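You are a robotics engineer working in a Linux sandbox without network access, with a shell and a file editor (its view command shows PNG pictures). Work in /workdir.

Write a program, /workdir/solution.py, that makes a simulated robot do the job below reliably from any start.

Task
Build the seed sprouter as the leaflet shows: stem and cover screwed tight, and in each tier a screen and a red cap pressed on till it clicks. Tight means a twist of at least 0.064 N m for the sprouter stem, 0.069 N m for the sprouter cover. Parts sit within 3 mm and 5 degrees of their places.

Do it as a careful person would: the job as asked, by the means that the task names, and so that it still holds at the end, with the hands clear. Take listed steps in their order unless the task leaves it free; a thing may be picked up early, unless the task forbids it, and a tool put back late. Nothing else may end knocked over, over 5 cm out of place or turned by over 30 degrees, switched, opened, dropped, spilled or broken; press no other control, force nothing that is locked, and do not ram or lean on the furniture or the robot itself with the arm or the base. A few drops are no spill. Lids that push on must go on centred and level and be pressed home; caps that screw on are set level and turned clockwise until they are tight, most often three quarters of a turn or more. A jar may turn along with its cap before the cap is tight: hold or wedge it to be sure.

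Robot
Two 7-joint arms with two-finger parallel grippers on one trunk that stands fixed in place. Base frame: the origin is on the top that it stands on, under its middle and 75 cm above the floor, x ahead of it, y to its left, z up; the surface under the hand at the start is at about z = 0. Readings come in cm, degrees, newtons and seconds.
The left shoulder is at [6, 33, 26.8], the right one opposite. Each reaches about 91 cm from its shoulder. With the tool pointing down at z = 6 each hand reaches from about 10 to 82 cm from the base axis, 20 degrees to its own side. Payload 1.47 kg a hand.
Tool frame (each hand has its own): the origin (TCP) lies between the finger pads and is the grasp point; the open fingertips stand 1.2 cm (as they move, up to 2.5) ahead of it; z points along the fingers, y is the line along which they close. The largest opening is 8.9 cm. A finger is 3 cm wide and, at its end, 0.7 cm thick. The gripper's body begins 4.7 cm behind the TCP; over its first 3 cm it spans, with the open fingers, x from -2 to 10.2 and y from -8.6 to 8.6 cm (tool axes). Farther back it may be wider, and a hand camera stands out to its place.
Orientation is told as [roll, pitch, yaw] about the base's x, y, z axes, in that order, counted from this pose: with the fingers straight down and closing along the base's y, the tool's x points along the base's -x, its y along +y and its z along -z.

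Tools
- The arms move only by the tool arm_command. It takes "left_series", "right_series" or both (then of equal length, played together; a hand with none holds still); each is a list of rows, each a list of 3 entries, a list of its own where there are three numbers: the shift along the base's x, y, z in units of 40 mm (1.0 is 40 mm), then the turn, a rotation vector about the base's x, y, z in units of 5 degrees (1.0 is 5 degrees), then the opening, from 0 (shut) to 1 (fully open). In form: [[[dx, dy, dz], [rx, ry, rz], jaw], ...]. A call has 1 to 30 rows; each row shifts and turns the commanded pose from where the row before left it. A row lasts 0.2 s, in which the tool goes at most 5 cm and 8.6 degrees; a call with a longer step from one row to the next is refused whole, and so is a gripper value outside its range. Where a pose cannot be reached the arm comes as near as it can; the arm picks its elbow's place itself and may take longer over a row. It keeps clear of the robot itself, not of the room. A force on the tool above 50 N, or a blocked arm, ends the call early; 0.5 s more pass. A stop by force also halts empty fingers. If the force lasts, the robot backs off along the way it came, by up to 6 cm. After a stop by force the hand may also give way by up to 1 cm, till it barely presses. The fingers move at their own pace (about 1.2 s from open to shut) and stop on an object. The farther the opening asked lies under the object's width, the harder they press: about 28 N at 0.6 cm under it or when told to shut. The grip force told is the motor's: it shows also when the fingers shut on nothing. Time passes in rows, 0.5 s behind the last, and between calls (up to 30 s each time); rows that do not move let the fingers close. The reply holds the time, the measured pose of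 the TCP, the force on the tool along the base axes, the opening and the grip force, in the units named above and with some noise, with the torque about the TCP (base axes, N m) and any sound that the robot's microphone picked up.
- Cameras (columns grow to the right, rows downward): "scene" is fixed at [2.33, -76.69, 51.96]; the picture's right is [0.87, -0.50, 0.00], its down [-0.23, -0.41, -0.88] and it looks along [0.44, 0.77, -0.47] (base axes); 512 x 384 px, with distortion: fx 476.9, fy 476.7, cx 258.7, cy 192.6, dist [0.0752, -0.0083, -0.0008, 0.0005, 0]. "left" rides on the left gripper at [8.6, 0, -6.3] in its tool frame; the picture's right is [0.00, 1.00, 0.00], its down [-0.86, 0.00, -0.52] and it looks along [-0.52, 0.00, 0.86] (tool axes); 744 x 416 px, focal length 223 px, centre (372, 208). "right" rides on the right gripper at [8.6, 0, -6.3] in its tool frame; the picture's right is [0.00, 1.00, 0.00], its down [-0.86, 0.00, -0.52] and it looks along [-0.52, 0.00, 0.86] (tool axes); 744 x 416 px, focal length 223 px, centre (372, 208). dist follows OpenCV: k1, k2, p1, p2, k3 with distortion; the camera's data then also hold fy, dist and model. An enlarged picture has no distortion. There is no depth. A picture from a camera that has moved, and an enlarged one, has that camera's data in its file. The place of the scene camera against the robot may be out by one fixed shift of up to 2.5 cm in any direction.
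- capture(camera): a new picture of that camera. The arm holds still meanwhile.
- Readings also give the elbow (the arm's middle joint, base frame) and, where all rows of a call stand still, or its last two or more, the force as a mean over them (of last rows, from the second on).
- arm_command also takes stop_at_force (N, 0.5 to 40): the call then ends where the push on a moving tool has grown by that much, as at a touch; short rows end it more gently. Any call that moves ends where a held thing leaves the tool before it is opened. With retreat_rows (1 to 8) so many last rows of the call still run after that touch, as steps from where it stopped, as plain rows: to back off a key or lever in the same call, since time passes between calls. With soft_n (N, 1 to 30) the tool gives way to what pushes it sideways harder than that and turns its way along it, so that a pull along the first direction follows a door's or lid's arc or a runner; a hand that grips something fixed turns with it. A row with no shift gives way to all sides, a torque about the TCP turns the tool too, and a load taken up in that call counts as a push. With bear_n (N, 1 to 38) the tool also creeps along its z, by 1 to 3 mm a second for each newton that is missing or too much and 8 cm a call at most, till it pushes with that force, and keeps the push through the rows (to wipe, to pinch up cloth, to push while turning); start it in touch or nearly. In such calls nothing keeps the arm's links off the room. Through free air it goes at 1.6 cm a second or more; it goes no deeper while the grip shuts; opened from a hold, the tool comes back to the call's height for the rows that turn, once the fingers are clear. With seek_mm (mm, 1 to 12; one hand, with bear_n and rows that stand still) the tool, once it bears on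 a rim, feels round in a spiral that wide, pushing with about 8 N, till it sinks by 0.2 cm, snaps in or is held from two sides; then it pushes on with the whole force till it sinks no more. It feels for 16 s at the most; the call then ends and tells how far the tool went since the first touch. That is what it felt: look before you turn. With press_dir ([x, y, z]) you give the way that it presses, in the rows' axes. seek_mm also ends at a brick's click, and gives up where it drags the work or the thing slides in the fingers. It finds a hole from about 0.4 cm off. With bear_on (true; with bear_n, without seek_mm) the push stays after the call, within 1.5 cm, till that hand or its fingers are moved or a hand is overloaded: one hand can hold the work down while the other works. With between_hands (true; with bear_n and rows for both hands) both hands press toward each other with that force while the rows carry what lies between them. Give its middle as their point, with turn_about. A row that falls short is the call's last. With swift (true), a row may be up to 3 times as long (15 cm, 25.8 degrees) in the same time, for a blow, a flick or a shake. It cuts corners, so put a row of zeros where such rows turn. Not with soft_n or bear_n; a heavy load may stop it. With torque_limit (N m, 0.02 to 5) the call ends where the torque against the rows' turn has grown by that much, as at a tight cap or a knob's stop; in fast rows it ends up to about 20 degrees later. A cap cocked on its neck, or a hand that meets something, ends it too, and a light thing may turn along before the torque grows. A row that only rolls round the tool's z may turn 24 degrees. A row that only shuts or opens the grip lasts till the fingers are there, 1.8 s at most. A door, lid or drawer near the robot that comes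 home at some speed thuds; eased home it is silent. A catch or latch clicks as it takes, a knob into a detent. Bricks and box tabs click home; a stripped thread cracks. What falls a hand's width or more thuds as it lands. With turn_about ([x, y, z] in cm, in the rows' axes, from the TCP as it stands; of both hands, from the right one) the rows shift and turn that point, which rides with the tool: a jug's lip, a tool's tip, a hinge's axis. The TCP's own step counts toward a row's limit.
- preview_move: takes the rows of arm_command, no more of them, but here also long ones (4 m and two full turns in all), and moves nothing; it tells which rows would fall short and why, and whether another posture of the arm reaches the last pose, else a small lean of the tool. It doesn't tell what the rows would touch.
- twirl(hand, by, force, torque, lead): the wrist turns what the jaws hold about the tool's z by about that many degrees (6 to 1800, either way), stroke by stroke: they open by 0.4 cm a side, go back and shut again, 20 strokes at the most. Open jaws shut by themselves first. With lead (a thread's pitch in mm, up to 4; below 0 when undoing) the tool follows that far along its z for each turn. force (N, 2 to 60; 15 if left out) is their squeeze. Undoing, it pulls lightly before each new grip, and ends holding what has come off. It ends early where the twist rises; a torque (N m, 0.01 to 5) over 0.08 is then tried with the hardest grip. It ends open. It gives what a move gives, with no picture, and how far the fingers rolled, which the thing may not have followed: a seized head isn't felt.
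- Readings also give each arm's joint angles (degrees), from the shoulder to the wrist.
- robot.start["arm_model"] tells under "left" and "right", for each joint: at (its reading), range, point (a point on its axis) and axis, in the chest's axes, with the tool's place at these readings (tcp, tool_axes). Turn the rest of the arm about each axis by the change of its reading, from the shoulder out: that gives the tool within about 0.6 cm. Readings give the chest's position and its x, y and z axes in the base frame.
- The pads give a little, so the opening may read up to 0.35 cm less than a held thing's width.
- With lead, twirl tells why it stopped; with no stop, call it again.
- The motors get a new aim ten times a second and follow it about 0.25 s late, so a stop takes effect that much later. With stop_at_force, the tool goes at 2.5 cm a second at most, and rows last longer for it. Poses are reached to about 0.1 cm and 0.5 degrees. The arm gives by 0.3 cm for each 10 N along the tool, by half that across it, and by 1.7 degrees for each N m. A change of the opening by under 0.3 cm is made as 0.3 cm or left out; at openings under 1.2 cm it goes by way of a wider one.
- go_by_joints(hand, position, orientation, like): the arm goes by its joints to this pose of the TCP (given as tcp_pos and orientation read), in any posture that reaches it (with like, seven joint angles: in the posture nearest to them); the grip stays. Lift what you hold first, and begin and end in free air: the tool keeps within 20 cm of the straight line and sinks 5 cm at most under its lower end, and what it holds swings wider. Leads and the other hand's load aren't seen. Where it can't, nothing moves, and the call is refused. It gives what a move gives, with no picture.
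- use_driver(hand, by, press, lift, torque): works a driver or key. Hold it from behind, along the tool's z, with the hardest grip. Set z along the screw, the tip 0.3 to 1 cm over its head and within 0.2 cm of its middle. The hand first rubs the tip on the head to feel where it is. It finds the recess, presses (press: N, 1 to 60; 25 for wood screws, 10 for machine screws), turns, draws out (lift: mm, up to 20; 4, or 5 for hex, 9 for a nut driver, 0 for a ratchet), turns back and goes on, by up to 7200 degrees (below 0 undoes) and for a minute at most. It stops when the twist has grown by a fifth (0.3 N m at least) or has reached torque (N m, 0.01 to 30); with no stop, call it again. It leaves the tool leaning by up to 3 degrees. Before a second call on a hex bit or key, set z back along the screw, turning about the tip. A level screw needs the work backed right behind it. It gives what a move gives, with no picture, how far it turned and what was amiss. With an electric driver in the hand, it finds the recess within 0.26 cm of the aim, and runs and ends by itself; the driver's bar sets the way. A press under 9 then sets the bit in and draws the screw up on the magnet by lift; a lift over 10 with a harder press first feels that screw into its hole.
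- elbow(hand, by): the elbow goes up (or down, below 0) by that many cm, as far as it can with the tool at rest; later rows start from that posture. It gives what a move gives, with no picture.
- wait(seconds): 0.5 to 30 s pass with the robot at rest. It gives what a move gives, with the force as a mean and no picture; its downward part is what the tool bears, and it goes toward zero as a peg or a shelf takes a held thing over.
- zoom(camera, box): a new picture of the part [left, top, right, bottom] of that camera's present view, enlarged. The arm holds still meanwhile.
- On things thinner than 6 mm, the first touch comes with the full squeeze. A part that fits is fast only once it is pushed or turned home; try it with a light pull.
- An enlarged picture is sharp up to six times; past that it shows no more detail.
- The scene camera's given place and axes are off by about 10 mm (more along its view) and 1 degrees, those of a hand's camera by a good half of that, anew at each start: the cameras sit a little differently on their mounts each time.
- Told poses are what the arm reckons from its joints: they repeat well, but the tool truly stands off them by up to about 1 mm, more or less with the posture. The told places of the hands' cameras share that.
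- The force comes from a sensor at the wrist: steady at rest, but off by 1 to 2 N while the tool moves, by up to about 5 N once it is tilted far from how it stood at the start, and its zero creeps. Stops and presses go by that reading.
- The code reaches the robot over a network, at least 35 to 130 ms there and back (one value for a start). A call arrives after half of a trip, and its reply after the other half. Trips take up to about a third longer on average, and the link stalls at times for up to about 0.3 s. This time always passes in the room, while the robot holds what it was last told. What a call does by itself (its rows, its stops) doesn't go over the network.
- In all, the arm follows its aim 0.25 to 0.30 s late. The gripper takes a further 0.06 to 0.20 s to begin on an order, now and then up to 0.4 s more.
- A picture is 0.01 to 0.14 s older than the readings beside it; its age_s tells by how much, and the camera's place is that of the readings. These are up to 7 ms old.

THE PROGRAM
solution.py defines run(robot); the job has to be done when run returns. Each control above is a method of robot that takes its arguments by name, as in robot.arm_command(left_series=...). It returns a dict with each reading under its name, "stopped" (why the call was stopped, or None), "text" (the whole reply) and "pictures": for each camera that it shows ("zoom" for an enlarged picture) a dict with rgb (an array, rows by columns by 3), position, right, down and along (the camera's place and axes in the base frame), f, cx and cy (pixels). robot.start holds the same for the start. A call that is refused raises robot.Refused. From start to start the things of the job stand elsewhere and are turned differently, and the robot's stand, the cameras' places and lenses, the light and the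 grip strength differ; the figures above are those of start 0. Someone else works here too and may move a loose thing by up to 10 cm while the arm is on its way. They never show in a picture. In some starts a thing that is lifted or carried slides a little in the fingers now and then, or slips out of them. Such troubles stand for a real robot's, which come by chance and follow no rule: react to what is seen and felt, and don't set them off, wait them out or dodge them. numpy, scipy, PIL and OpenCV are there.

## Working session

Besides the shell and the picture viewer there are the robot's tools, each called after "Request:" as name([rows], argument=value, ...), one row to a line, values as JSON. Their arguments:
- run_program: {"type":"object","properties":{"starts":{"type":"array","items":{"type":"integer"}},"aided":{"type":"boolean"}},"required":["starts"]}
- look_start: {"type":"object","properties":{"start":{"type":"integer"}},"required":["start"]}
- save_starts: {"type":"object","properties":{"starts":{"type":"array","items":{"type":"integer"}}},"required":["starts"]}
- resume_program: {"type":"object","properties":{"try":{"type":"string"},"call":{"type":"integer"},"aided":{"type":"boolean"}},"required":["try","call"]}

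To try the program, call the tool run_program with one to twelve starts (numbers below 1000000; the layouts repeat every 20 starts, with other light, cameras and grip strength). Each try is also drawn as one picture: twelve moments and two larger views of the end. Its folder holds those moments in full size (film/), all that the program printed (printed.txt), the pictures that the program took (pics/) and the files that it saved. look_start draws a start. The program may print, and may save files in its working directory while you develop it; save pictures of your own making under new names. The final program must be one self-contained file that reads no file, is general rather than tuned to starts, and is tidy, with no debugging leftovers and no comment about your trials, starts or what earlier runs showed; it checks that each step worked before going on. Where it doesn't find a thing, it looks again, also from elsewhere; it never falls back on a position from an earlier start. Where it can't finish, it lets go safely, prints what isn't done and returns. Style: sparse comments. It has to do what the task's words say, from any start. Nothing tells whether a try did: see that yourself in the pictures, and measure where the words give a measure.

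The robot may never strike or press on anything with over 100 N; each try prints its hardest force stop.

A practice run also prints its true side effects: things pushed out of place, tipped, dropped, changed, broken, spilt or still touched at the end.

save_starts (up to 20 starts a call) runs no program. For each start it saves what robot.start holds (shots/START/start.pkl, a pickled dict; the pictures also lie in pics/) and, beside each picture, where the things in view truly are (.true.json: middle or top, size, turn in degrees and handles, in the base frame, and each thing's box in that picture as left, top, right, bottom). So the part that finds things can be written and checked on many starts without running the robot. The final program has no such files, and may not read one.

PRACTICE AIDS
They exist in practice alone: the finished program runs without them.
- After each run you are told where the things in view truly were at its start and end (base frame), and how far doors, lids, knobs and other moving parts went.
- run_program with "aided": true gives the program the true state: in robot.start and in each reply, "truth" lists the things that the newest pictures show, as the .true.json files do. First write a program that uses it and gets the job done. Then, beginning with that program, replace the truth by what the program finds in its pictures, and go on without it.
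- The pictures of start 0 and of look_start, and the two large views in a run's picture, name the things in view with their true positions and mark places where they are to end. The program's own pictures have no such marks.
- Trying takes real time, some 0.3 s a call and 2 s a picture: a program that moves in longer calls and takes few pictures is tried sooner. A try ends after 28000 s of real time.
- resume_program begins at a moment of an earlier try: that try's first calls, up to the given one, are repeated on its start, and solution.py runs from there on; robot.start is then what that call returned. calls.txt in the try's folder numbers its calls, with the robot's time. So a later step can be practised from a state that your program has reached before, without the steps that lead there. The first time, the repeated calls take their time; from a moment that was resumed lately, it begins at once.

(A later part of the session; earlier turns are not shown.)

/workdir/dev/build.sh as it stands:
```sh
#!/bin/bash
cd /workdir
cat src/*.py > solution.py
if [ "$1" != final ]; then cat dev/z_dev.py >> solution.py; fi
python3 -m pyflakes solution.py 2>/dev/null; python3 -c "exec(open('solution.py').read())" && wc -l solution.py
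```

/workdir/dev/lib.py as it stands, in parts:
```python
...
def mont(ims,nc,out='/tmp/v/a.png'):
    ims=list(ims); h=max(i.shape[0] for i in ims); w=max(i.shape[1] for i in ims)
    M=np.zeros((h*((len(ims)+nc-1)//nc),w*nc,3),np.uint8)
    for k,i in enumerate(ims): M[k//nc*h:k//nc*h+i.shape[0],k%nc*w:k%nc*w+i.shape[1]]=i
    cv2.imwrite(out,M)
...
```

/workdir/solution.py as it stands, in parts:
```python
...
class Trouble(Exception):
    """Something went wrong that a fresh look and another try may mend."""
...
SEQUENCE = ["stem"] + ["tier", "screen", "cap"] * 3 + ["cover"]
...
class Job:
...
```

View /workdir/runs/037_start117/film.png

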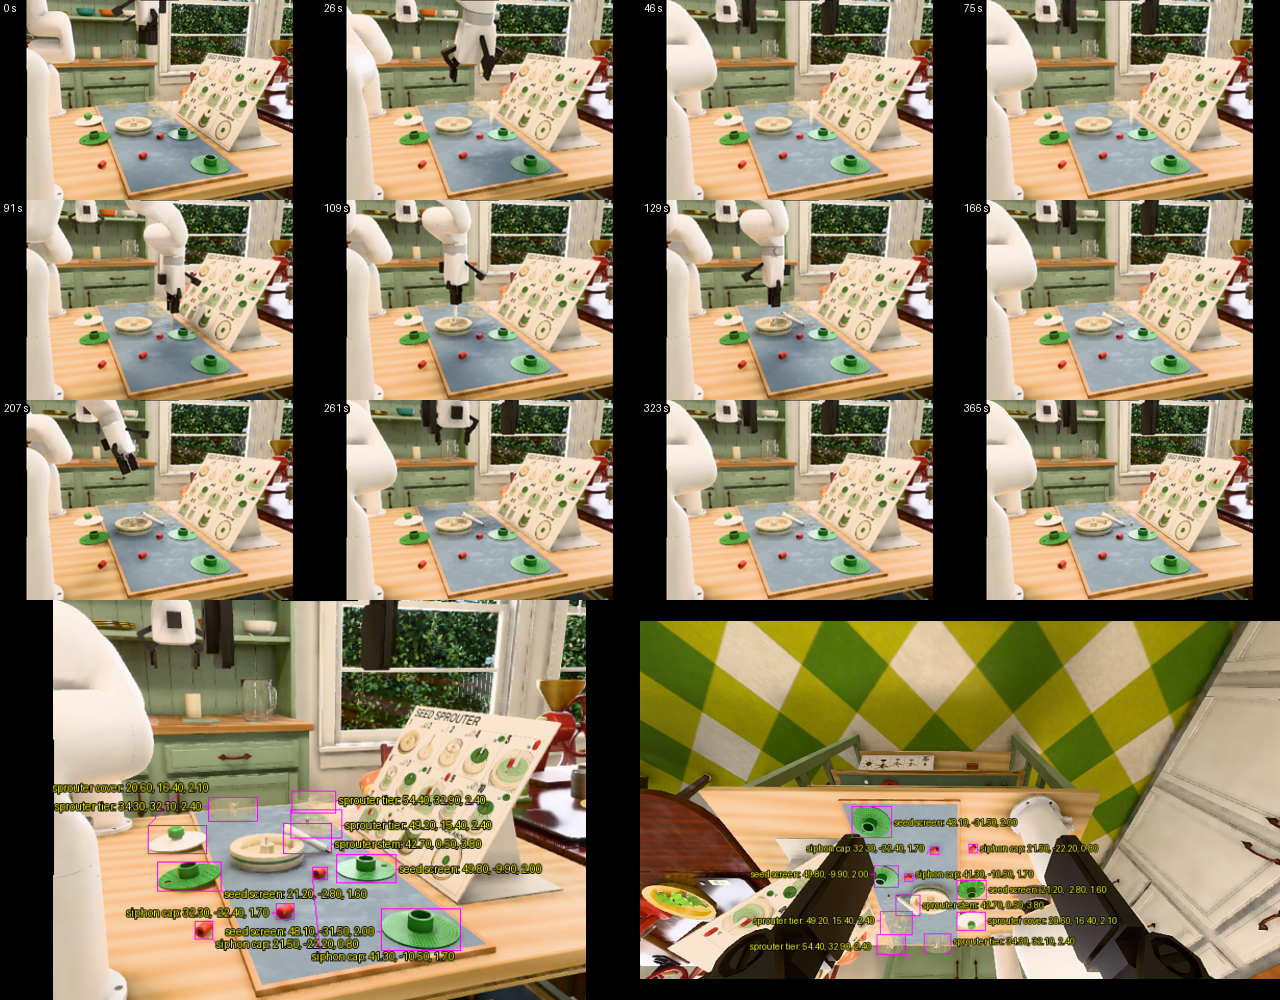

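```bash
cd /workdir && ls runs/037_start117 runs/037_start117/pics | head -100 && cut -c1-200 runs/037_start117/calls.txt | head -80; cat dev/lib.py dev/z_dev.py
```

```text
runs/037_start117:
calls.txt
film
film.png
pics
printed.txt
solution.py

runs/037_start117/pics:
000_left.json
000_left.png
000_right.json
000_right.png
000_scene.json
000_scene.png
004_zoom.json
004_zoom.png
006_zoom.json
006_zoom.png
010_zoom.json
010_zoom.png
012_zoom.json
012_zoom.png
015_zoom.json
015_zoom.png
017_zoom.json
017_zoom.png
020_zoom.json
020_zoom.png
022_zoom.json
022_zoom.png
025_zoom.json
025_zoom.png
027_zoom.json
027_zoom.png
031_zoom.json
031_zoom.png
033_zoom.json
033_zoom.png
036_zoom.json
036_zoom.png
038_zoom.json
038_zoom.png
041_zoom.json
041_zoom.png
043_zoom.json
043_zoom.png
047_zoom.json
047_zoom.png
052_zoom.json
052_zoom.png
063_zoom.json
063_zoom.png
064_zoom.json
064_zoom.png
084_zoom.json
084_zoom.png
086_zoom.json
086_zoom.png
091_zoom.json
091_zoom.png
093_zoom.json
093_zoom.png
097_zoom.json
097_zoom.png
098_zoom.json
098_zoom.png
102_zoom.json
102_zoom.png
105_zoom.json
105_zoom.png
107_zoom.json
107_zoom.png
111_zoom.json
111_zoom.png
113_zoom.json
113_zoom.png
116_zoom.json
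116_zoom.png
117_zoom.json
117_zoom.png
120_zoom.json
120_zoom.png
123_zoom.json
123_zoom.png
125_zoom.json
125_zoom.png
128_zoom.json
128_zoom.png
130_zoom.json
130_zoom.png
133_zoom.json
133_zoom.png
134_zoom.json
134_zoom.png
137_zoom.json
137_zoom.png
139_zoom.json
139_zoom.png
142_zoom.json
1 4.3 s go_by_joints
2 7.2 s go_by_joints
3 7.3 s zoom
4 9.4 s go_by_joints
5 9.5 s zoom
6 13.1 s go_by_joints
7 15.4 s go_by_joints
8 15.5 s zoom
9 17.6 s go_by_joints
10 17.8 s zoom
11 26.3 s go_by_joints
12 26.4 s zoom
13 29.5 s go_by_joints
14 29.6 s zoom
15 31.6 s go_by_joints
16 31.6 s zoom
17 35.2 s go_by_joints
18 35.3 s zoom
19 37.2 s go_by_joints
20 37.3 s zoom
21 40.6 s go_by_joints
22 40.7 s zoom
23 46.1 s go_by_joints
24 48.4 s go_by_joints
25 48.5 s zoom
26 50.8 s go_by_joints
27 50.9 s zoom
28 53.5 s go_by_joints
29 53.6 s zoom
30 57.0 s go_by_joints
31 57.1 s zoom
32 59.8 s go_by_joints
33 59.9 s zoom
34 62.4 s go_by_joints
35 62.5 s zoom
36 75.4 s go_by_joints
37 77.9 s go_by_joints
38 78.0 s zoom
39 79.6 s go_by_joints
40 81.2 s arm_command
41 85.1 s arm_command
42 85.2 s zoom
43 86.3 s arm_command
44 91.3 s arm_command
45 92.8 s arm_command
46 94.4 s arm_command
47 96.2 s arm_command
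48 98.1 s go_by_joints
49 101.9 s arm_command
50 102.0 s zoom
51 102.2 s zoom
52 103.3 s arm_command
53 107.5 s arm_command
54 109.3 s arm_command
55 116.5 s arm_command
56 119.5 s arm_command
57 121.5 s arm_command
58 122.7 s arm_command
59 126.5 s arm_command
60 128.0 s arm_command
61 129.4 s arm_command
62 131.2 s arm_command
63 135.5 s go_by_joints
64 137.8 s go_by_joints
65 137.9 s zoom
66 140.1 s go_by_joints
67 140.2 s zoom
68 141.8 s arm_command
69 145.3 s go_by_joints
70 147.8 s go_by_joints
71 147.9 s zoom
72 150.0 s go_by_joints
73 150.2 s zoom
74 165.9 s go_by_joints
75 168.7 s go_by_joints
76 168.8 s zoom
77 169.0 s zoom
78 171.8 s go_by_joints
79 175.6 s go_by_joints
80 175.7 s zoom
import pickle,sys,glob,time,os
exec(''.join(open(f).read() for f in sorted(glob.glob('/workdir/src/[a-c]_*.py'))))
np.set_printoptions(precision=3,suppress=True,linewidth=170)
STARTS=[0,2,4,6,7,8,9,11,12,13,16,17]
def load(s): return pickle.load(open(f'/workdir/runs/010_start{s}/log.pkl','rb'))
def mkview(l,mount=CAMERA,off=None):
    p=l['pic']; R=np.array([p['right'],p['down'],p['along']]).T@inv(CAMERA[:3,:3]); R=Rotation.from_matrix(R).as_matrix()
    pos=l['pose'][0] if off is None else p['position']-off-R@CAMERA[:3,3]
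    return View(p,frame(pos,R),mount,l.get('w',8.9))
def draw(v,shape,pose,im=None,k=1):
    if im is None: im=cv2.resize(v.rgb.astype(np.uint8)[...,::-1].copy(),None,fx=k,fy=k,interpolation=cv2.INTER_CUBIC)
    e=Edges(v,shape,pose,3)
    if len(e.points):
        for uv,w in zip(e.pixels,e.matched()[1]):
            cv2.circle(im,tuple(int(a) for a in ((uv+.5)*k-.5)*16),int(1.3*16),(255,0,255) if w>.3 else (255,200,0),-1,cv2.LINE_AA,4)
    return im
def mont(ims,nc,out='/tmp/v/a.png'):
    ims=list(ims); h=max(i.shape[0] for i in ims); w=max(i.shape[1] for i in ims)
    M=np.zeros((h*((len(ims)+nc-1)//nc),w*nc,3),np.uint8)
    for k,i in enumerate(ims): M[k//nc*h:k//nc*h+i.shape[0],k%nc*w:k%nc*w+i.shape[1]]=i
    cv2.imwrite(out,M)
def offs(L,h): return np.mean([l['pic']['position']-mkview(l).eye[:3,3] for l in L[:-1] if l['h']==h],0)
def rzfit(items,circ,reach=3,its=4,fix=None):
    # items: (view,pose,rings); refine one circle (r,z)
    r,z=circ
    for it in range(its):
        A=[];b=[];W=[]
        for v,pose,rings in items:
            e=Edges(v,Shape([(r,z)],rings=rings),pose,reach)
            if not len(e.points): continue
            o,w=e.matched(reach/2 if it<2 else 1); J=e.jacobian(pose[:3,3])[:,:3]@pose[:3,:3]
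            rad=unit(apply(inv(pose),e.points)*[1,1,0]); A.append(np.c_[(J*rad).sum(1),J[:,2]]); b.append(o); W.append(w)
        A,b,W=map(np.concatenate,(A,b,W)); reg=np.diag([1e9 if fix=='r' else 1,1e9 if fix=='z' else 1])
        d=np.linalg.solve(A.T*W@A+reg,A.T*W@b); r+=d[0]; z+=d[1]
    return round(float(r),3),round(float(z),3),'share',round(float(W.mean()),2),'n',len(W),'rms',round(float(np.sqrt((W*(b-A@d)**2).sum()/W.sum())),2)
if os.path.exists('/workdir/dev/mounts.pkl'): MOUNT=pickle.load(open('/workdir/dev/mounts.pkl','rb'))
def looks(kind):
    for s in STARTS:
        for l in load(s):
            if l['name'].startswith(kind+'_'): yield s,l,mkview(l,*MOUNT[s,l['h']])
def runlog(name):
    L=pickle.load(open(f'/workdir/runs/{name}/log.pkl','rb')); return L
def getview(L,n):
    l=L['views'][n]; rgb=cv2.imdecode(l['jpg'],1)
    v=View(dict(rgb=rgb,f=l['f'],cx=l['c'][0],cy=l['c'][1]),l['tool'],l['mount'],l['w']); v.truth=l['truth']; v.who=l['who']; v.n=n; return v
def showfit(L,i,k=1,bare=False,w=500):
    f=L['fits'][i]; v=getview(L,f['views'][0]); k=w/max(v.size)
    im=cv2.resize(v.rgb.astype(np.uint8)[...,::-1].copy(),None,fx=k,fy=k,interpolation=cv2.INTER_AREA if k<1 else cv2.INTER_CUBIC)
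    if not bare: draw(v,Shape(*f['shape']),f['pose'],im,k)
    cv2.putText(im,f"{i} {f['kind']} {f['match']:.2f}",(4,16),0,.5,(0,255,255),1); return im


# ---- development hooks ----
import pickle as _pk, time as _tm, re as _re, traceback as _tb
np.set_printoptions(precision=2, suppress=True, linewidth=200)
_LOG = dict(views=[], fits=[], events=[])
_OUT = open("dev.txt", "w")
_STATE = dict(truth=[], calls=0, t=0, depth=0)
_NAMES = dict(base="sprouter base", stem="sprouter stem", tier="sprouter tier", screen="seed screen", cap="siphon cap", cover="sprouter cover")
def _say(*a):
    print(f"{_STATE['calls']:4d} {_STATE['t']:6.1f}", *a, file=_OUT, flush=True)
_call = Arm.call
def _dcall(self, control, **k):
    _STATE['calls'] += 1
    try:
        r = _call(self, control, **k)
    except Trouble as t:
        _say("REFUSED", control, t); raise
    _STATE['t'] = r.get('time', _STATE['t'])
    if r.get('truth') is not None and control == "zoom": _STATE['truth'] = r['truth']
    if control != "zoom":
        extra = [l for l in r['text'].split('\n') if l and not l.startswith(('stops so far', 'left_', 'right_', 'chest', 'time', 'left joints', 'right joints'))]
        opts = {a: b for a, b in k.items() if a in ('stop_at_force', 'bear_n', 'seek_mm', 'by', 'torque', 'torque_limit')}
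        n = len(k.get(self.name + '_series', []))
        _say(" ", self.name[0], control[:5], n, opts or '', self.reading('tcp_pos'), self.reading('orientation'), 'F', self.reading('contact_force'), 'w', self.width, *(['T', self.reading('torque')] if 'bear_n' in k else []),
             *(['q', self.reading('joint angles').round()] if control == 'go_by_joints' else []), *(['>>', _re.sub(r'stopped in row (\d+) .\w+ hand.: the force on the tool changed by as much.*?tool got', r'TOUCH\1', ' | '.join(extra))] if extra else []))
    return r
Arm.call = _dcall
_zoom = Arm.zoom
def _dzoom(self, box):
    v = _zoom(self, box)
    v.n = len(_LOG['views'])
    _LOG['views'].append(dict(jpg=cv2.imencode('.png', v.rgb.astype(np.uint8))[1], f=v.f, c=v.centre + .5, tool=v.tool, mount=v.mount, w=v.opening, arm=self.name,
                              truth=_STATE['truth'], call=_STATE['calls'], who=[f.name for f in _tb.extract_stack()[-7:-1] if not f.name.startswith('_')]))
    v.truth = _STATE['truth']
    return v
Arm.zoom = _dzoom
_fit = fit
def _kind(shape):
    return next((k for k, s in SHAPES.items() if s is shape), 'stack')
def _err(kind, pose, truth):
    k = 'base' if kind == 'stack' else kind
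    c = middle_of(pose, SHAPES[k]) if k != 'base' else apply(pose, UP * 2.1)
    ts = [t for t in truth or [] if t['name'] == _NAMES[k]]
    if not ts: return ''
    t = min(ts, key=lambda t: norm(c - t['centre']))
    return f"err {c - t['centre']} true {t['centre']} yaw {t['yaw']} tilt {t['tilt']}"
def fit(views, shape, guess, spread):
    pose, match = _fit(views, shape, guess, spread)
    who = [f.name for f in _tb.extract_stack()[:-1]]
    if not any(w in who for w in ('find_parts', 'find_discs', 'locate_cap')):
        kind = _kind(shape)
        _LOG['fits'].append(dict(views=[v.n for v in views], kind=kind, shape=(shape.circles, shape.walls, shape.rings), guess=guess, spread=spread, pose=pose, match=match, who=who[-6:]))
        w = [x for x in who if not x.startswith('_') and x not in ('measure', '<genexpr>', '<listcomp>', 'best_fit')][-1]
        _say('FIT', len(_LOG['fits']) - 1, w, kind, 'v', [v.n for v in views], f'm {match:.2f}', 'd', (pose - guess)[:3, 3], f'turn {difference(pose, guess)[1]:.1f}', _err(kind, pose, views[-1].truth))
    return pose, match
def _trace(owner, name, show=None):
    f = getattr(owner, name) if owner else globals()[name]
    def _w(*a, **k):
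        if owner: _say('==', name, *[getattr(x, 'name', x) for x in a[1:] if isinstance(x, (str, Arm))])
        try:
            r = f(*a, **k)
        except Trouble as t:
            if not getattr(t, 'said', 0): _say('TROUBLE', name, t); t.said = 1
            raise
        if show: _say('  ->', name, show(r, a))
        return r
    if owner: setattr(owner, name, _w)
    else: globals()[name] = _w
for _n in ('add', 'pick', 'put_down', 'hand_over', 'insert', 'clear_hands', 'click_cap', 'take_hold', 'screw_tight', 'leave', 'take_stock', 'on_stack'):
    if hasattr(Job, _n): _trace(Job, _n)
_trace(None, 'calibrate', lambda r, a: f'n {len(a[0])} mount {(inv(CAMERA) @ r[0])[:3, 3]} base {r[1][:3, 3]} misfit {r[2]:.2f}')
_trace(None, 'find_mark', lambda r, a: None if r is None else f'{a[1]} v {a[0].n} dir {bearing(r[:3, 0]) % 360:.1f}')
_trace(None, 'locate_cap', lambda r, a: None if r is None else f'v {[v.n for v in a[0]]} lean {lean(r):.0f} dir {bearing(r[:3, 2]):.1f} ' + _err('cap', r, a[0][-1].truth))
_trace(None, 'find_parts', lambda r, a: (r[0][:3, 3], {k: [middle_of(p, SHAPES[k])[:2].round(1).tolist() for p in v] for k, v in r[1].items()}))
_screw = Job.screw_tight
def _yaws(arm, kind, tag):
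    v = arm.zoom([0, 0, 744, 416])
    _say('YAWS', tag, [(t['name'].split()[-1], t['yaw'], t['centre'][2]) for t in v.truth or [] if t['name'] in (_NAMES[kind], _NAMES['base'], _NAMES['tier'])])
def _dscrew(self, arm, kind):
    if _STATE['truth']: _yaws(arm, kind, 'before')
    _screw(self, arm, kind)
    if _STATE['truth']: _yaws(arm, kind, 'after')
Job.screw_tight = _dscrew
_leave = Job.leave
def _dleave(self):
    _leave(self)
    if self.bench and _STATE['truth']: self.take_stock(self.sweep()); _leave(self)
Job.leave = _dleave
_run = run
def run(robot):
    t0 = _tm.process_time()
    try:
        _run(robot)
    except Exception:
        _say('EXC', _tb.format_exc()); print(_tb.format_exc()[-300:])
    finally:
        print('calls', _STATE['calls'], 'pics', len(_LOG['views']), 'cpu', round(_tm.process_time() - t0), 't', _STATE['t'])
        _pk.dump(_LOG, open('log.pkl', 'wb'))
```

```bash
cd /workdir && mkdir -p /tmp/v && python3 - <<'E'
exec(open('dev/lib.py').read())
ims=[]
for n in ('052','063','064','097','098','116'):
    im=cv2.imread(f'runs/037_start117/pics/{n}_zoom.png'); k=520/max(im.shape[:2]); ims.append(cv2.resize(im,None,fx=k,fy=k))
mont(ims,3)
E
ls runs/037_start117/film; cat runs/037_start117/pics/064_zoom.json; cat runs/037_start117/printed.txt
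```

```text
00_0s.png
01_26s.png
02_46s.png
03_75s.png
04_91s.png
05_109s.png
06_129s.png
07_166s.png
08_207s.png
09_261s.png
10_323s.png
11_365s.png
{"position": [41.71, -6.06, 21.54], "right": [-0.6596, -0.7516, -0.0013], "down": [-0.6434, 0.5637, 0.5179], "along": [-0.3886, 0.3425, -0.8554], "f": 439.2, "cx": 374.0, "cy": 76.9, "age_s": 0.028}Looking again: the fingers did not close on the stem.
Looking again: the stem is not where it was expected.
Looking again: no way to grasp the stem was found.
Looking again: no way to grasp the stem was found.
Looking again: no way to grasp the stem was found.
Looking again: no way to grasp the stem was found.
Looking again: the stem is not where it was expected.
Stopped: the stem could not be fitted. Not fitted: stem, tier, screen, cap, tier, screen, cap, tier, screen, cap, cover.
```

View /tmp/v/a.png

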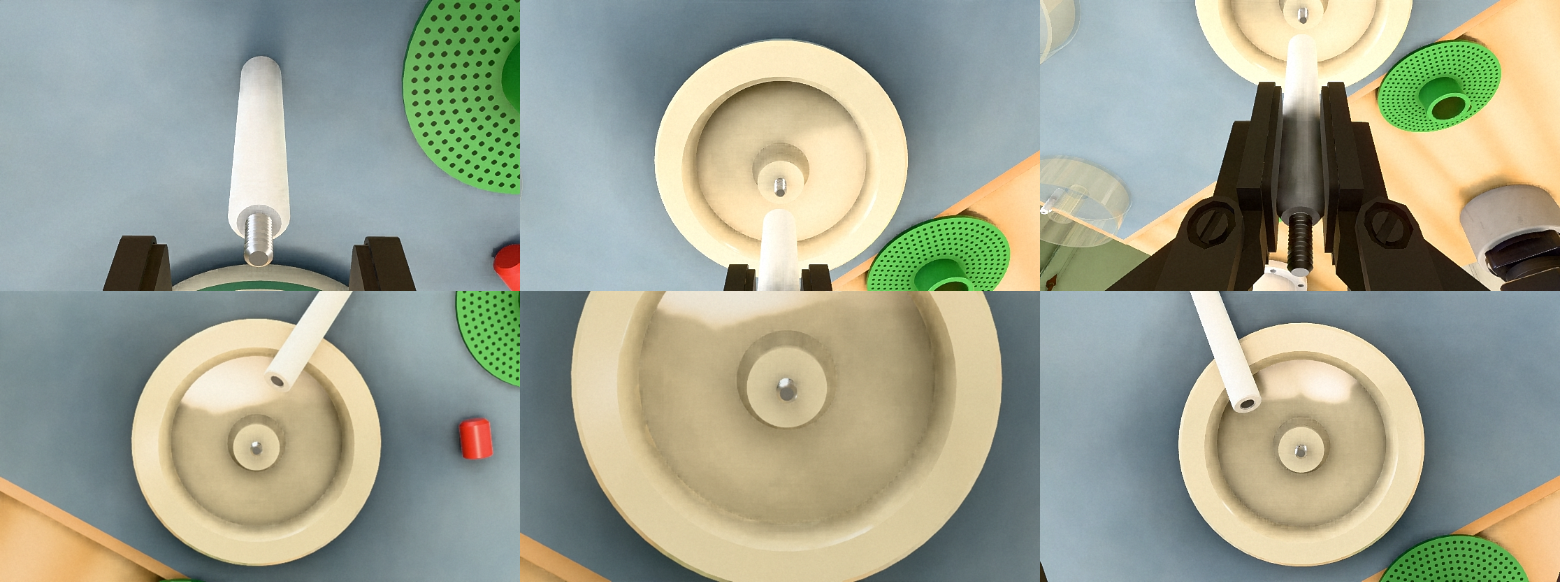

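```bash
cd /workdir && cp solution.py dev/final_037.py && cat dev/z_inject.py && dev/build.sh && cat >> solution.py <<'E'

SEQUENCE_ALL = list(SEQUENCE)
_add0 = Job.add
def _add1(self, kind):
    if len(self.bench.stack) >= 4: raise Trouble("dev stop")
    return _add0(self, kind)
Job.add = _add1
TRIES = 3
E
```

```text
# ---- fault injection ----
_pick = Job.pick
_done = set()
def _ipick(self, arm, kind, pose, grasp):
    _pick(self, arm, kind, pose, grasp)
    key = (kind, self.bench.level)
    if key in INJECT and key not in _done:
        _done.add(key)
        up, tilt = INJECT[key]
        _say('INJECT', key, up, tilt)
        arm.move(raised(arm.aim, up), 1.5)
        if tilt:
            arm.move(frame(arm.aim[:3, 3], spin(arm.aim[:3, 1] * tilt) @ arm.aim[:3, :3]))
        arm.grip(arm.width + 1.5)
        arm.move(raised(arm.aim, 6), 2)
        arm.grip(0)
        raise Trouble("injected slip")
Job.pick = _ipick
_add = Job.add
def _iadd(self, kind):
    if len(self.bench.stack) >= STOP_AFTER:
        raise Trouble("test ends")
    _add(self, kind)
Job.add = _iadd
_inh = Job.in_hand
def _iinh(self, arm):
    key = ('over', arm.load[0], self.bench.level)
    if key in INJECT and key not in _done:
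        _done.add(key)
        _say('INJECT', key)
        arm.move(shifted(arm.aim, INJECT[key]), 1.5)
        arm.grip(arm.width + 1.5)
        arm.move(raised(arm.aim, 5), 2)
        arm.grip(0)
        raise Trouble("injected slip")
    return _inh(self, arm)
Job.in_hand = _iinh
_fetch = Job.fetch
def _ifetch(self, kind, pose):
    key = ('flip', kind, self.bench.level)
    if key in INJECT and key not in _done and is_lying(pose):
        _done.add(key)
        global set_down_pose
        grasp = rod_grasp('cap', INJECT[key][0], 0, 0, -15)
        arm = max(self.arms, key=lambda a: a.ease(pose @ grasp))
        if arm.ease(pose @ grasp) > 0:
            _say('INJECT', key)
            _pick(self, arm, kind, pose, grasp)
            old = set_down_pose
            set_down_pose = lambda s, g: frame(UP * 1.2, pointing(0, INJECT[key][1]) @ g[:3, :3].T) @ frame(-UP)
            try: self.put_down(arm)
            finally: set_down_pose = old
            raise Trouble("injected flip")
    return _fetch(self, kind, pose)
Job.fetch = _ifetch
1641 solution.py
```

Request:
run_program(starts=[117,101], aided=true)

```text
start 117: the program ran to its end; ended at 267 s after 128 calls; force stops 0; side effects: none; picture: runs/038_start117/film.png
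truly, at the start (base frame, cm): sprouter tier middle [49.2, 15.4, 2.4], turned -168.0 degrees; seed screen middle [49.8, -9.9, 2.0], turned 94.0 degrees; sprouter tier middle [54.3, 32.9, 2.4], turned 177.0 degrees; seed screen middle [48.1, -31.5, 2.0], turned 134.0 degrees; sprouter tier middle [34.3, 32.1, 2.4], turned 163.0 degrees; seed screen middle [21.2, -2.8, 1.6], turned -76.0 degrees; sprouter stem middle [49.5, 0.0, 6.0], turned -90.0 degrees; siphon cap middle [32.3, -22.5, 1.7], turned 129.0 degrees; siphon cap middle [21.5, -22.2, 0.8], turned 142.0 degrees; siphon cap middle [41.4, -10.6, 1.7], turned 130.0 degrees; sprouter cover middle [20.6, 16.4, 2.1], turned -173.0 degrees; sprouter base middle [35.0, 0.0, 3.0], turned -90.0 degrees; sprouter work board middle [40.0, 0.0, 1.1], turned -90.0 degrees; sprouter leaflet middle [67.5, -4.0, 13.3], turned -90.0 degrees; orange t-shirt middle [73.6, 29.3, 3.2], its own corners (two of the hem, then the upper outer ends) [[75.0, 21.1, 0.2], [73.2, 27.9, 0.2], [83.9, 33.9, 0.1], [66.1, 23.6, 0.1]], the middle of its top edge [76.1, 37.0, 0.6], 19% lying open
truly, at the end (base frame, cm): sprouter tier middle [49.2, 15.4, 2.4], turned -168.0 degrees; seed screen middle [49.8, -9.9, 2.0], turned 94.0 degrees; sprouter tier middle [54.4, 32.9, 2.4], turned 177.0 degrees; seed screen middle [48.1, -31.5, 2.0], turned 134.0 degrees; sprouter tier middle [34.3, 32.1, 2.4], turned 163.0 degrees; seed screen middle [21.2, -2.8, 1.6], turned -76.0 degrees; sprouter stem middle [42.3, 0.1, 4.0], turned 16.0 degrees; siphon cap middle [32.3, -22.4, 1.7], turned 129.0 degrees; siphon cap middle [21.5, -22.2, 0.8], turned 142.0 degrees; siphon cap middle [41.3, -10.5, 1.7], turned 130.0 degrees; sprouter cover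 middle [20.6, 16.4, 2.1], turned -173.0 degrees
Looking again: the views of the base do not agree.
Looking again: the fingers did not close on the stem.
Looking again: no way to grasp the stem was found.
Looking again: no way to grasp the stem was found.
Stopped: the stem could not be fitted. Not fitted: stem, tier, screen, cap, tier, screen, cap, tier, screen, cap, cover.
calls 128 pics 49 cpu 58 t 266.8

start 101: the program ran to its end; ended at 501 s after 237 calls; force stops 0; side effects: none; picture: runs/038_start101/film.png
truly, at the start (base frame, cm): sprouter tier middle [49.6, 11.3, 2.4], turned 109.0 degrees; seed screen middle [49.9, -15.4, 2.0], turned -172.0 degrees; sprouter tier middle [54.5, 26.4, 2.4], turned -99.0 degrees; seed screen middle [47.5, -28.5, 2.0], turned -90.0 degrees; sprouter tier middle [28.0, 29.9, 2.4], turned 124.0 degrees; seed screen middle [33.2, -18.5, 2.0], turned -135.0 degrees; sprouter stem middle [49.5, 0.0, 6.0], turned -90.0 degrees; siphon cap middle [22.2, -23.7, 0.8], turned 96.0 degrees; siphon cap middle [20.9, -2.8, 0.8], turned -172.0 degrees; siphon cap middle [57.7, -28.8, 0.8], turned 44.0 degrees; sprouter cover middle [32.5, 15.5, 2.5], turned -90.0 degrees; sprouter base middle [35.0, 0.0, 3.0], turned -90.0 degrees; sprouter work board middle [40.0, 0.0, 1.1], turned -90.0 degrees; sprouter leaflet middle [67.5, -4.0, 13.3], turned -90.0 degrees
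truly, at the end (base frame, cm): sprouter tier middle [35.2, -0.1, 5.4], turned -87.0 degrees; seed screen middle [35.2, -0.1, 5.3], turned -88.0 degrees; sprouter tier middle [54.5, 26.4, 2.4], turned -99.0 degrees; seed screen middle [47.5, -28.5, 2.0], turned -90.0 degrees; sprouter tier middle [28.0, 29.9, 2.4], turned 124.0 degrees; seed screen middle [33.8, -26.9, 2.0], turned -141.0 degrees; sprouter stem middle [35.2, 0.0, 9.0], turned -132.0 degrees; siphon cap middle [22.2, -23.7, 0.8], turned 96.0 degrees; siphon cap middle [31.6, -0.2, 5.5], turned 1.0 degrees; siphon cap middle [57.7, -28.8, 0.8], turned 44.0 degrees; sprouter cover middle [32.5, 15.5, 2.5], turned -90.0 degrees
Looking again: the screen is not where it was expected.
Stopped: dev stop. Not fitted: tier, screen, cap, tier, screen, cap, cover.
calls 237 pics 54 cpu 29 t 501.1
```

```bash
cd /workdir && cut -c1-260 runs/038_start117/dev.txt | grep -v " go_by" | head -130
```

```text
  22   34.8 FIT 0 calibrate base v [4] m 0.76 d [ 0.69 -2.26  0.16] turn 0.5 err [ 0.26 -1.85  0.16] true [35.0, 0.0, 3.0] yaw -90.0 tilt 0
  22   34.8 FIT 1 calibrate base v [5] m 0.41 d [ 1.34 -2.06  0.51] turn 1.1 err [ 0.86 -1.64  0.51] true [35.0, 0.0, 3.0] yaw -90.0 tilt 0
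  22   34.8 FIT 2 calibrate base v [6] m 0.81 d [ 2.01 -0.67  1.51] turn 0.6 err [ 1.57 -0.24  1.51] true [35.0, 0.0, 3.0] yaw -90.0 tilt 0
  22   34.8 FIT 3 calibrate base v [7] m 0.79 d [1.5  0.66 1.38] turn 0.3 err [1.04 1.07 1.38] true [35.0, 0.0, 3.0] yaw -90.0 tilt 0
  22   34.8 FIT 4 calibrate base v [8] m 0.80 d [-0.03  1.05  0.62] turn 0.4 err [-0.49  1.45  0.62] true [35.0, 0.0, 3.0] yaw -90.0 tilt 0
  22   34.8 FIT 5 calibrate base v [9] m 0.80 d [-0.42 -0.3   1.49] turn 0.5 err [-0.85  0.1   1.49] true [35.0, 0.0, 3.0] yaw -90.0 tilt 0
  22   34.8   -> calibrate n 6 mount [-0.1   1.19  1.41] base [35.33 -0.09  0.94] misfit 3.14
  44   74.9 FIT 6 calibrate base v [14] m 0.75 d [-0.02 -0.34  0.16] turn 0.5 err [ 0.17 -1.86  0.16] true [35.0, 0.0, 3.0] yaw -90.0 tilt 0
  44   74.9 FIT 7 calibrate base v [15] m 0.78 d [0.7  0.09 1.2 ] turn 0.5 err [ 0.89 -1.43  1.2 ] true [35.0, 0.0, 3.0] yaw -90.0 tilt 0
  44   74.9 FIT 8 calibrate base v [16] m 0.78 d [1.37 1.24 1.5 ] turn 0.5 err [ 1.55 -0.26  1.5 ] true [35.0, 0.0, 3.0] yaw -90.0 tilt 0
  44   74.9 FIT 9 calibrate base v [17] m 0.27 d [ 0.86  2.29 -1.33] turn 1.5 err [ 1.04  0.83 -1.33] true [35.0, 0.0, 3.0] yaw -90.0 tilt 0
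  44   74.9 FIT 10 calibrate base v [18] m 0.30 d [ 0.05  1.61 -0.96] turn 2.3 err [ 0.14  0.05 -0.96] true [35.0, 0.0, 3.0] yaw -90.0 tilt 0
  44   74.9 FIT 11 calibrate base v [19] m 0.80 d [-1.04  1.67  1.51] turn 0.5 err [-0.86  0.13  1.51] true [35.0, 0.0, 3.0] yaw -90.0 tilt 0
  44   74.9   -> calibrate n 4 mount [0.06 1.13 1.52] base [35.33 -0.04  0.93] misfit 0.95
  57   94.3 FIT 12 calibrate base v [20] m 0.73 d [-0.61  0.72  0.32] turn 0.4 err [-0.26  0.68  0.32] true [35.0, 0.0, 3.0] yaw -90.0 tilt 0
  57   94.3 FIT 13 calibrate base v [21] m 0.69 d [-0.48  0.56  0.72] turn 0.4 err [-0.13  0.5   0.72] true [35.0, 0.0, 3.0] yaw -90.0 tilt 0
  57   94.3 FIT 14 calibrate base v [22] m 0.71 d [-0.05  0.42  0.73] turn 0.4 err [0.28 0.37 0.73] true [35.0, 0.0, 3.0] yaw -90.0 tilt 0
  57   94.3 FIT 15 calibrate base v [23] m 0.77 d [ 0.16 -0.14  0.74] turn 0.3 err [ 0.48 -0.17  0.74] true [35.0, 0.0, 3.0] yaw -90.0 tilt 0
  57   94.3 FIT 16 calibrate base v [24] m 0.77 d [-0.38 -0.65  0.46] turn 0.4 err [-0.05 -0.68  0.46] true [35.0, 0.0, 3.0] yaw -90.0 tilt 0
  57   94.3 FIT 17 calibrate base v [25] m 0.78 d [-0.58 -0.4   0.77] turn 0.8 err [-0.22 -0.43  0.77] true [35.0, 0.0, 3.0] yaw -90.0 tilt 0
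  57   94.3   -> calibrate n 6 mount [0.2  0.09 0.73] base [35.03 -0.03  0.92] misfit 0.85
  57   94.3 == take_stock
  57   94.3   -> find_parts (array([35.03, -0.03,  0.92]), {'stem': [[49.8, -0.0]], 'tier': [[49.2, 15.3], [34.3, 32.1], [54.4, 32.8]], 'screen': [[21.6, -2.9], [50.1, -10.0], [48.4, -31.6]], 'cap': [[41.7, -10.7], [21.7, -22.4], [32.7, -22.6]], 'cover': [[20.
  57   94.3 == add stem
  60  109.2 FIT 18 inspect stem v [26] m 0.84 d [ 0.04 -0.03  0.1 ] turn 0.1 err [ 0.36 -0.08  0.12] true [49.5, 0.0, 6.0] yaw -90.0 tilt 0
  60  109.2 == pick right stem
  62  113.5   r arm_c 1  [49.9  -0.15 23.02] [  0.   -0.1 180. ] F [-0.5 -0.3  0.1] w 3.03
  63  117.4   r arm_c 5 {'stop_at_force': 7} [49.84 -0.07 15.32] [  0.   -0.2 180. ] F [-0.4  0.   0.4] w 3.03
  64  117.4 FIT 19 pick stem v [27] m 0.83 d [-0.05  0.   -0.01] turn 0.1 err [ 0.31 -0.07  0.1 ] true [49.5, 0.0, 6.0] yaw -90.0 tilt 0
  65  118.6   r arm_c 2  [49.84 -0.06 15.35] [  0.   -0.1 180. ] F [-0.4 -0.2  0.3] w 3.03
  66  123.6   r arm_c 22 {'stop_at_force': 7} [49.83 -0.04  8.99] [  0.   -0.2 180. ] F [ 0.  -0.5  0. ] w 3.03
  67  125.2   r arm_c 1  [49.83 -0.04  8.99] [  0.   -0.1 180. ] F [-0.1 -0.6  0. ] w 1.39
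  68  126.8   r arm_c 5  [49.81 -0.05 12.03] [  0.   -0.1 180. ] F [ 0.  -0.1 -0.4] w 1.39
  68  126.8 == insert right
  69  128.7   r arm_c 6  [49.81 -0.07 22.96] [   0.    -0.1 -180. ] F [-0.5 -0.2 -0.5] w 1.39
  71  134.3   r arm_c 5 {'stop_at_force': 7} [35.01 -0.02 15.53] [  0.2   0.1 138.9] F [ 0.3  0.  -0.2] w 1.39
  72  134.3 FIT 20 sight_stack base v [28] m 0.74 d [0.28 0.01 0.04] turn 0.2 err [ 0.31 -0.02  0.06] true [35.0, 0.0, 3.0] yaw -90.0 tilt 0
  73  134.3 FIT 21 in_hand stem v [29] m 0.72 d [0.11 0.19 0.1 ] turn 0.2 err [ 0.31 -0.03  0.03] true [34.8, 0.2, 12.6] yaw -131.0 tilt 0
  74  135.8   r arm_c 2  [35.83 -0.52 15.43] [  0.2   0.1 138.9] F [-0.5 -0.1 -0.1] w 1.39
  75  140.1   r arm_c 30 {'stop_at_force': 6} [35.88 -0.45 13.19] [  0.1   0.1 138.9] F [-0.1 -0.2 -0.2] w 1.39 >> TOUCH19
  76  141.9   r arm_c 16 {'stop_at_force': 11} [35.91 -0.44 13.18] [  0.2   0.1 138.9] F [-0.4 -0.5  0.3] w 1.39 >> TOUCH6
  77  149.1   r arm_c 6 {'bear_n': 8, 'seek_mm': 3} [36.34 -0.44 11.98] [  0.1  -0.4 138.6] F [-0.5 -0.7  0.3] w 1.39 T [ 0.05 -0.08  0.  ] >> the right tool went since the first touch: [0.42, 0.01, -1.21] | stopped in row 6 (right hand): it sank and bears aga
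  78  149.1 YAWS before [('tier', -168.0, 2.4), ('tier', 177.0, 2.4), ('tier', 163.0, 2.4), ('stem', -131.0, 9.0), ('base', -90.0, 3.0)]
  78  149.1 == screw_tight right stem
  79  151.8   r arm_c 8 {'bear_n': 8, 'torque_limit': 0.045} [36.41 -0.41 11.98] [ 0.3 -0.1 91.8] F [-0.5 -1.6  6.9] w 1.39 T [-0.1   0.04  0.  ]
  80  153.5   r arm_c 1  [36.4  -0.43 11.97] [ 0.4  0.  91.9] F [-0.2  0.  -0.1] w 2.96
  81  154.5   r arm_c 2  [35.35 -0.01 12.4 ] [-0.1  0.1 91.7] F [-0.1  0.   0. ] w 2.96
  82  158.3   r arm_c 16  [35.35  0.   12.36] [ 0.1 -0.1  3.5] F [-0.7 -0.3 -0.2] w 2.96
  83  159.7   r arm_c 1  [35.36  0.   12.36] [ 0.1 -0.1  3.5] F [-0.6 -0.2 -0.4] w 0.0
  84  161.2   r arm_c 1  [35.36 -0.01 12.36] [ 0.1 -0.1  3.5] F [-0.5 -0.2 -0.4] w 2.99
  84  161.2 TROUBLE screw_tight the fingers did not close on the stem
  84  161.2 == clear_hands
  85  163.0   r arm_c 6  [35.3  -0.03 23.06] [ 0.1 -0.2  3.4] F [-0.4 -0.2  0. ] w 2.99
  91  173.6   r arm_c 1  [ 25.   -55.02  35.01] [-0.2  0.1 90. ] F [-0.3 -0.2  0.3] w 8.87
  96  181.7 == take_stock
  96  181.7   -> find_parts (array([35.32, -0.02,  0.96]), {'stem': [[58.0, 11.9], [54.3, -11.3], [42.5, 0.9], [43.4, -0.6]], 'tier': [[49.2, 15.4], [34.3, 32.0], [54.3, 32.8]], 'screen': [[21.6, -2.9], [50.2, -10.0], [48.4, -31.6]], 'cap': [[32.6, -22.5], [21
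  96  181.7 == on_stack stem
  99  200.9 FIT 22 sight_stack base v [35] m 0.73 d [-0.28  0.02 -0.04] turn 0.1 err [ 0.04 -0.    0.02] true [35.0, 0.0, 3.0] yaw -90.0 tilt 0
 100  200.9 FIT 23 on_stack stem v [36] m 0.26 d [-0.07  0.51 -0.  ] turn 1.9 err [-7.32  0.24  5.01] true [42.3, 0.1, 4.0] yaw 16.0 tilt 126
 102  202.8 FIT 24 inspect stem v [37] m 0.45 d [0.56 0.16 0.11] turn 0.8 err [16.24 11.91 -3.13] true [42.3, 0.1, 4.0] yaw 16.0 tilt 126
 102  202.8 == clear_hands
 111  214.4 == take_stock
 111  214.4   -> find_parts (array([35.05, -0.  ,  0.92]), {'stem': [[58.4, 12.1], [42.1, -0.9], [43.7, 0.8], [45.7, -10.2]], 'tier': [[49.2, 15.3], [34.2, 32.1], [54.4, 32.8]], 'screen': [[21.6, -2.9], [50.1, -10.0], [48.4, -31.6]], 'cap': [[41.6, -10.6], [21
 111  214.4 == on_stack stem
 113  228.3 FIT 25 sight_stack base v [42] m 0.77 d [ 0.34 -0.03  0.04] turn 0.0 err [ 0.38 -0.03  0.06] true [35.0, 0.0, 3.0] yaw -90.0 tilt 0
 114  228.3 FIT 26 on_stack stem v [43] m 0.26 d [-0.34 -0.38  0.11] turn 1.7 err [-7.13 -0.41  5.17] true [42.3, 0.1, 4.0] yaw 16.0 tilt 126
 117  234.7 FIT 27 inspect stem v [44] m 0.40 d [ 0.12 -0.01 -0.17] turn 0.6 err [16.16 12.03 -3.16] true [42.3, 0.1, 4.0] yaw 16.0 tilt 126
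 117  234.7 TROUBLE add the stem could not be fitted
 117  234.7 == leave
 117  234.7 == clear_hands
 127  250.5 == take_stock
 127  250.5   -> find_parts (array([35.38, -0.03,  0.96]), {'stem': [[58.4, 12.1], [43.4, -0.5]], 'tier': [[49.2, 15.4], [34.3, 32.1], [54.3, 32.8]], 'screen': [[21.6, -2.9], [50.1, -10.0], [48.4, -31.6]], 'cap': [[32.6, -22.5], [21.7, -22.4], [41.7, -10.6]], 
 127  250.5 == leave
 127  250.5 == clear_hands
```

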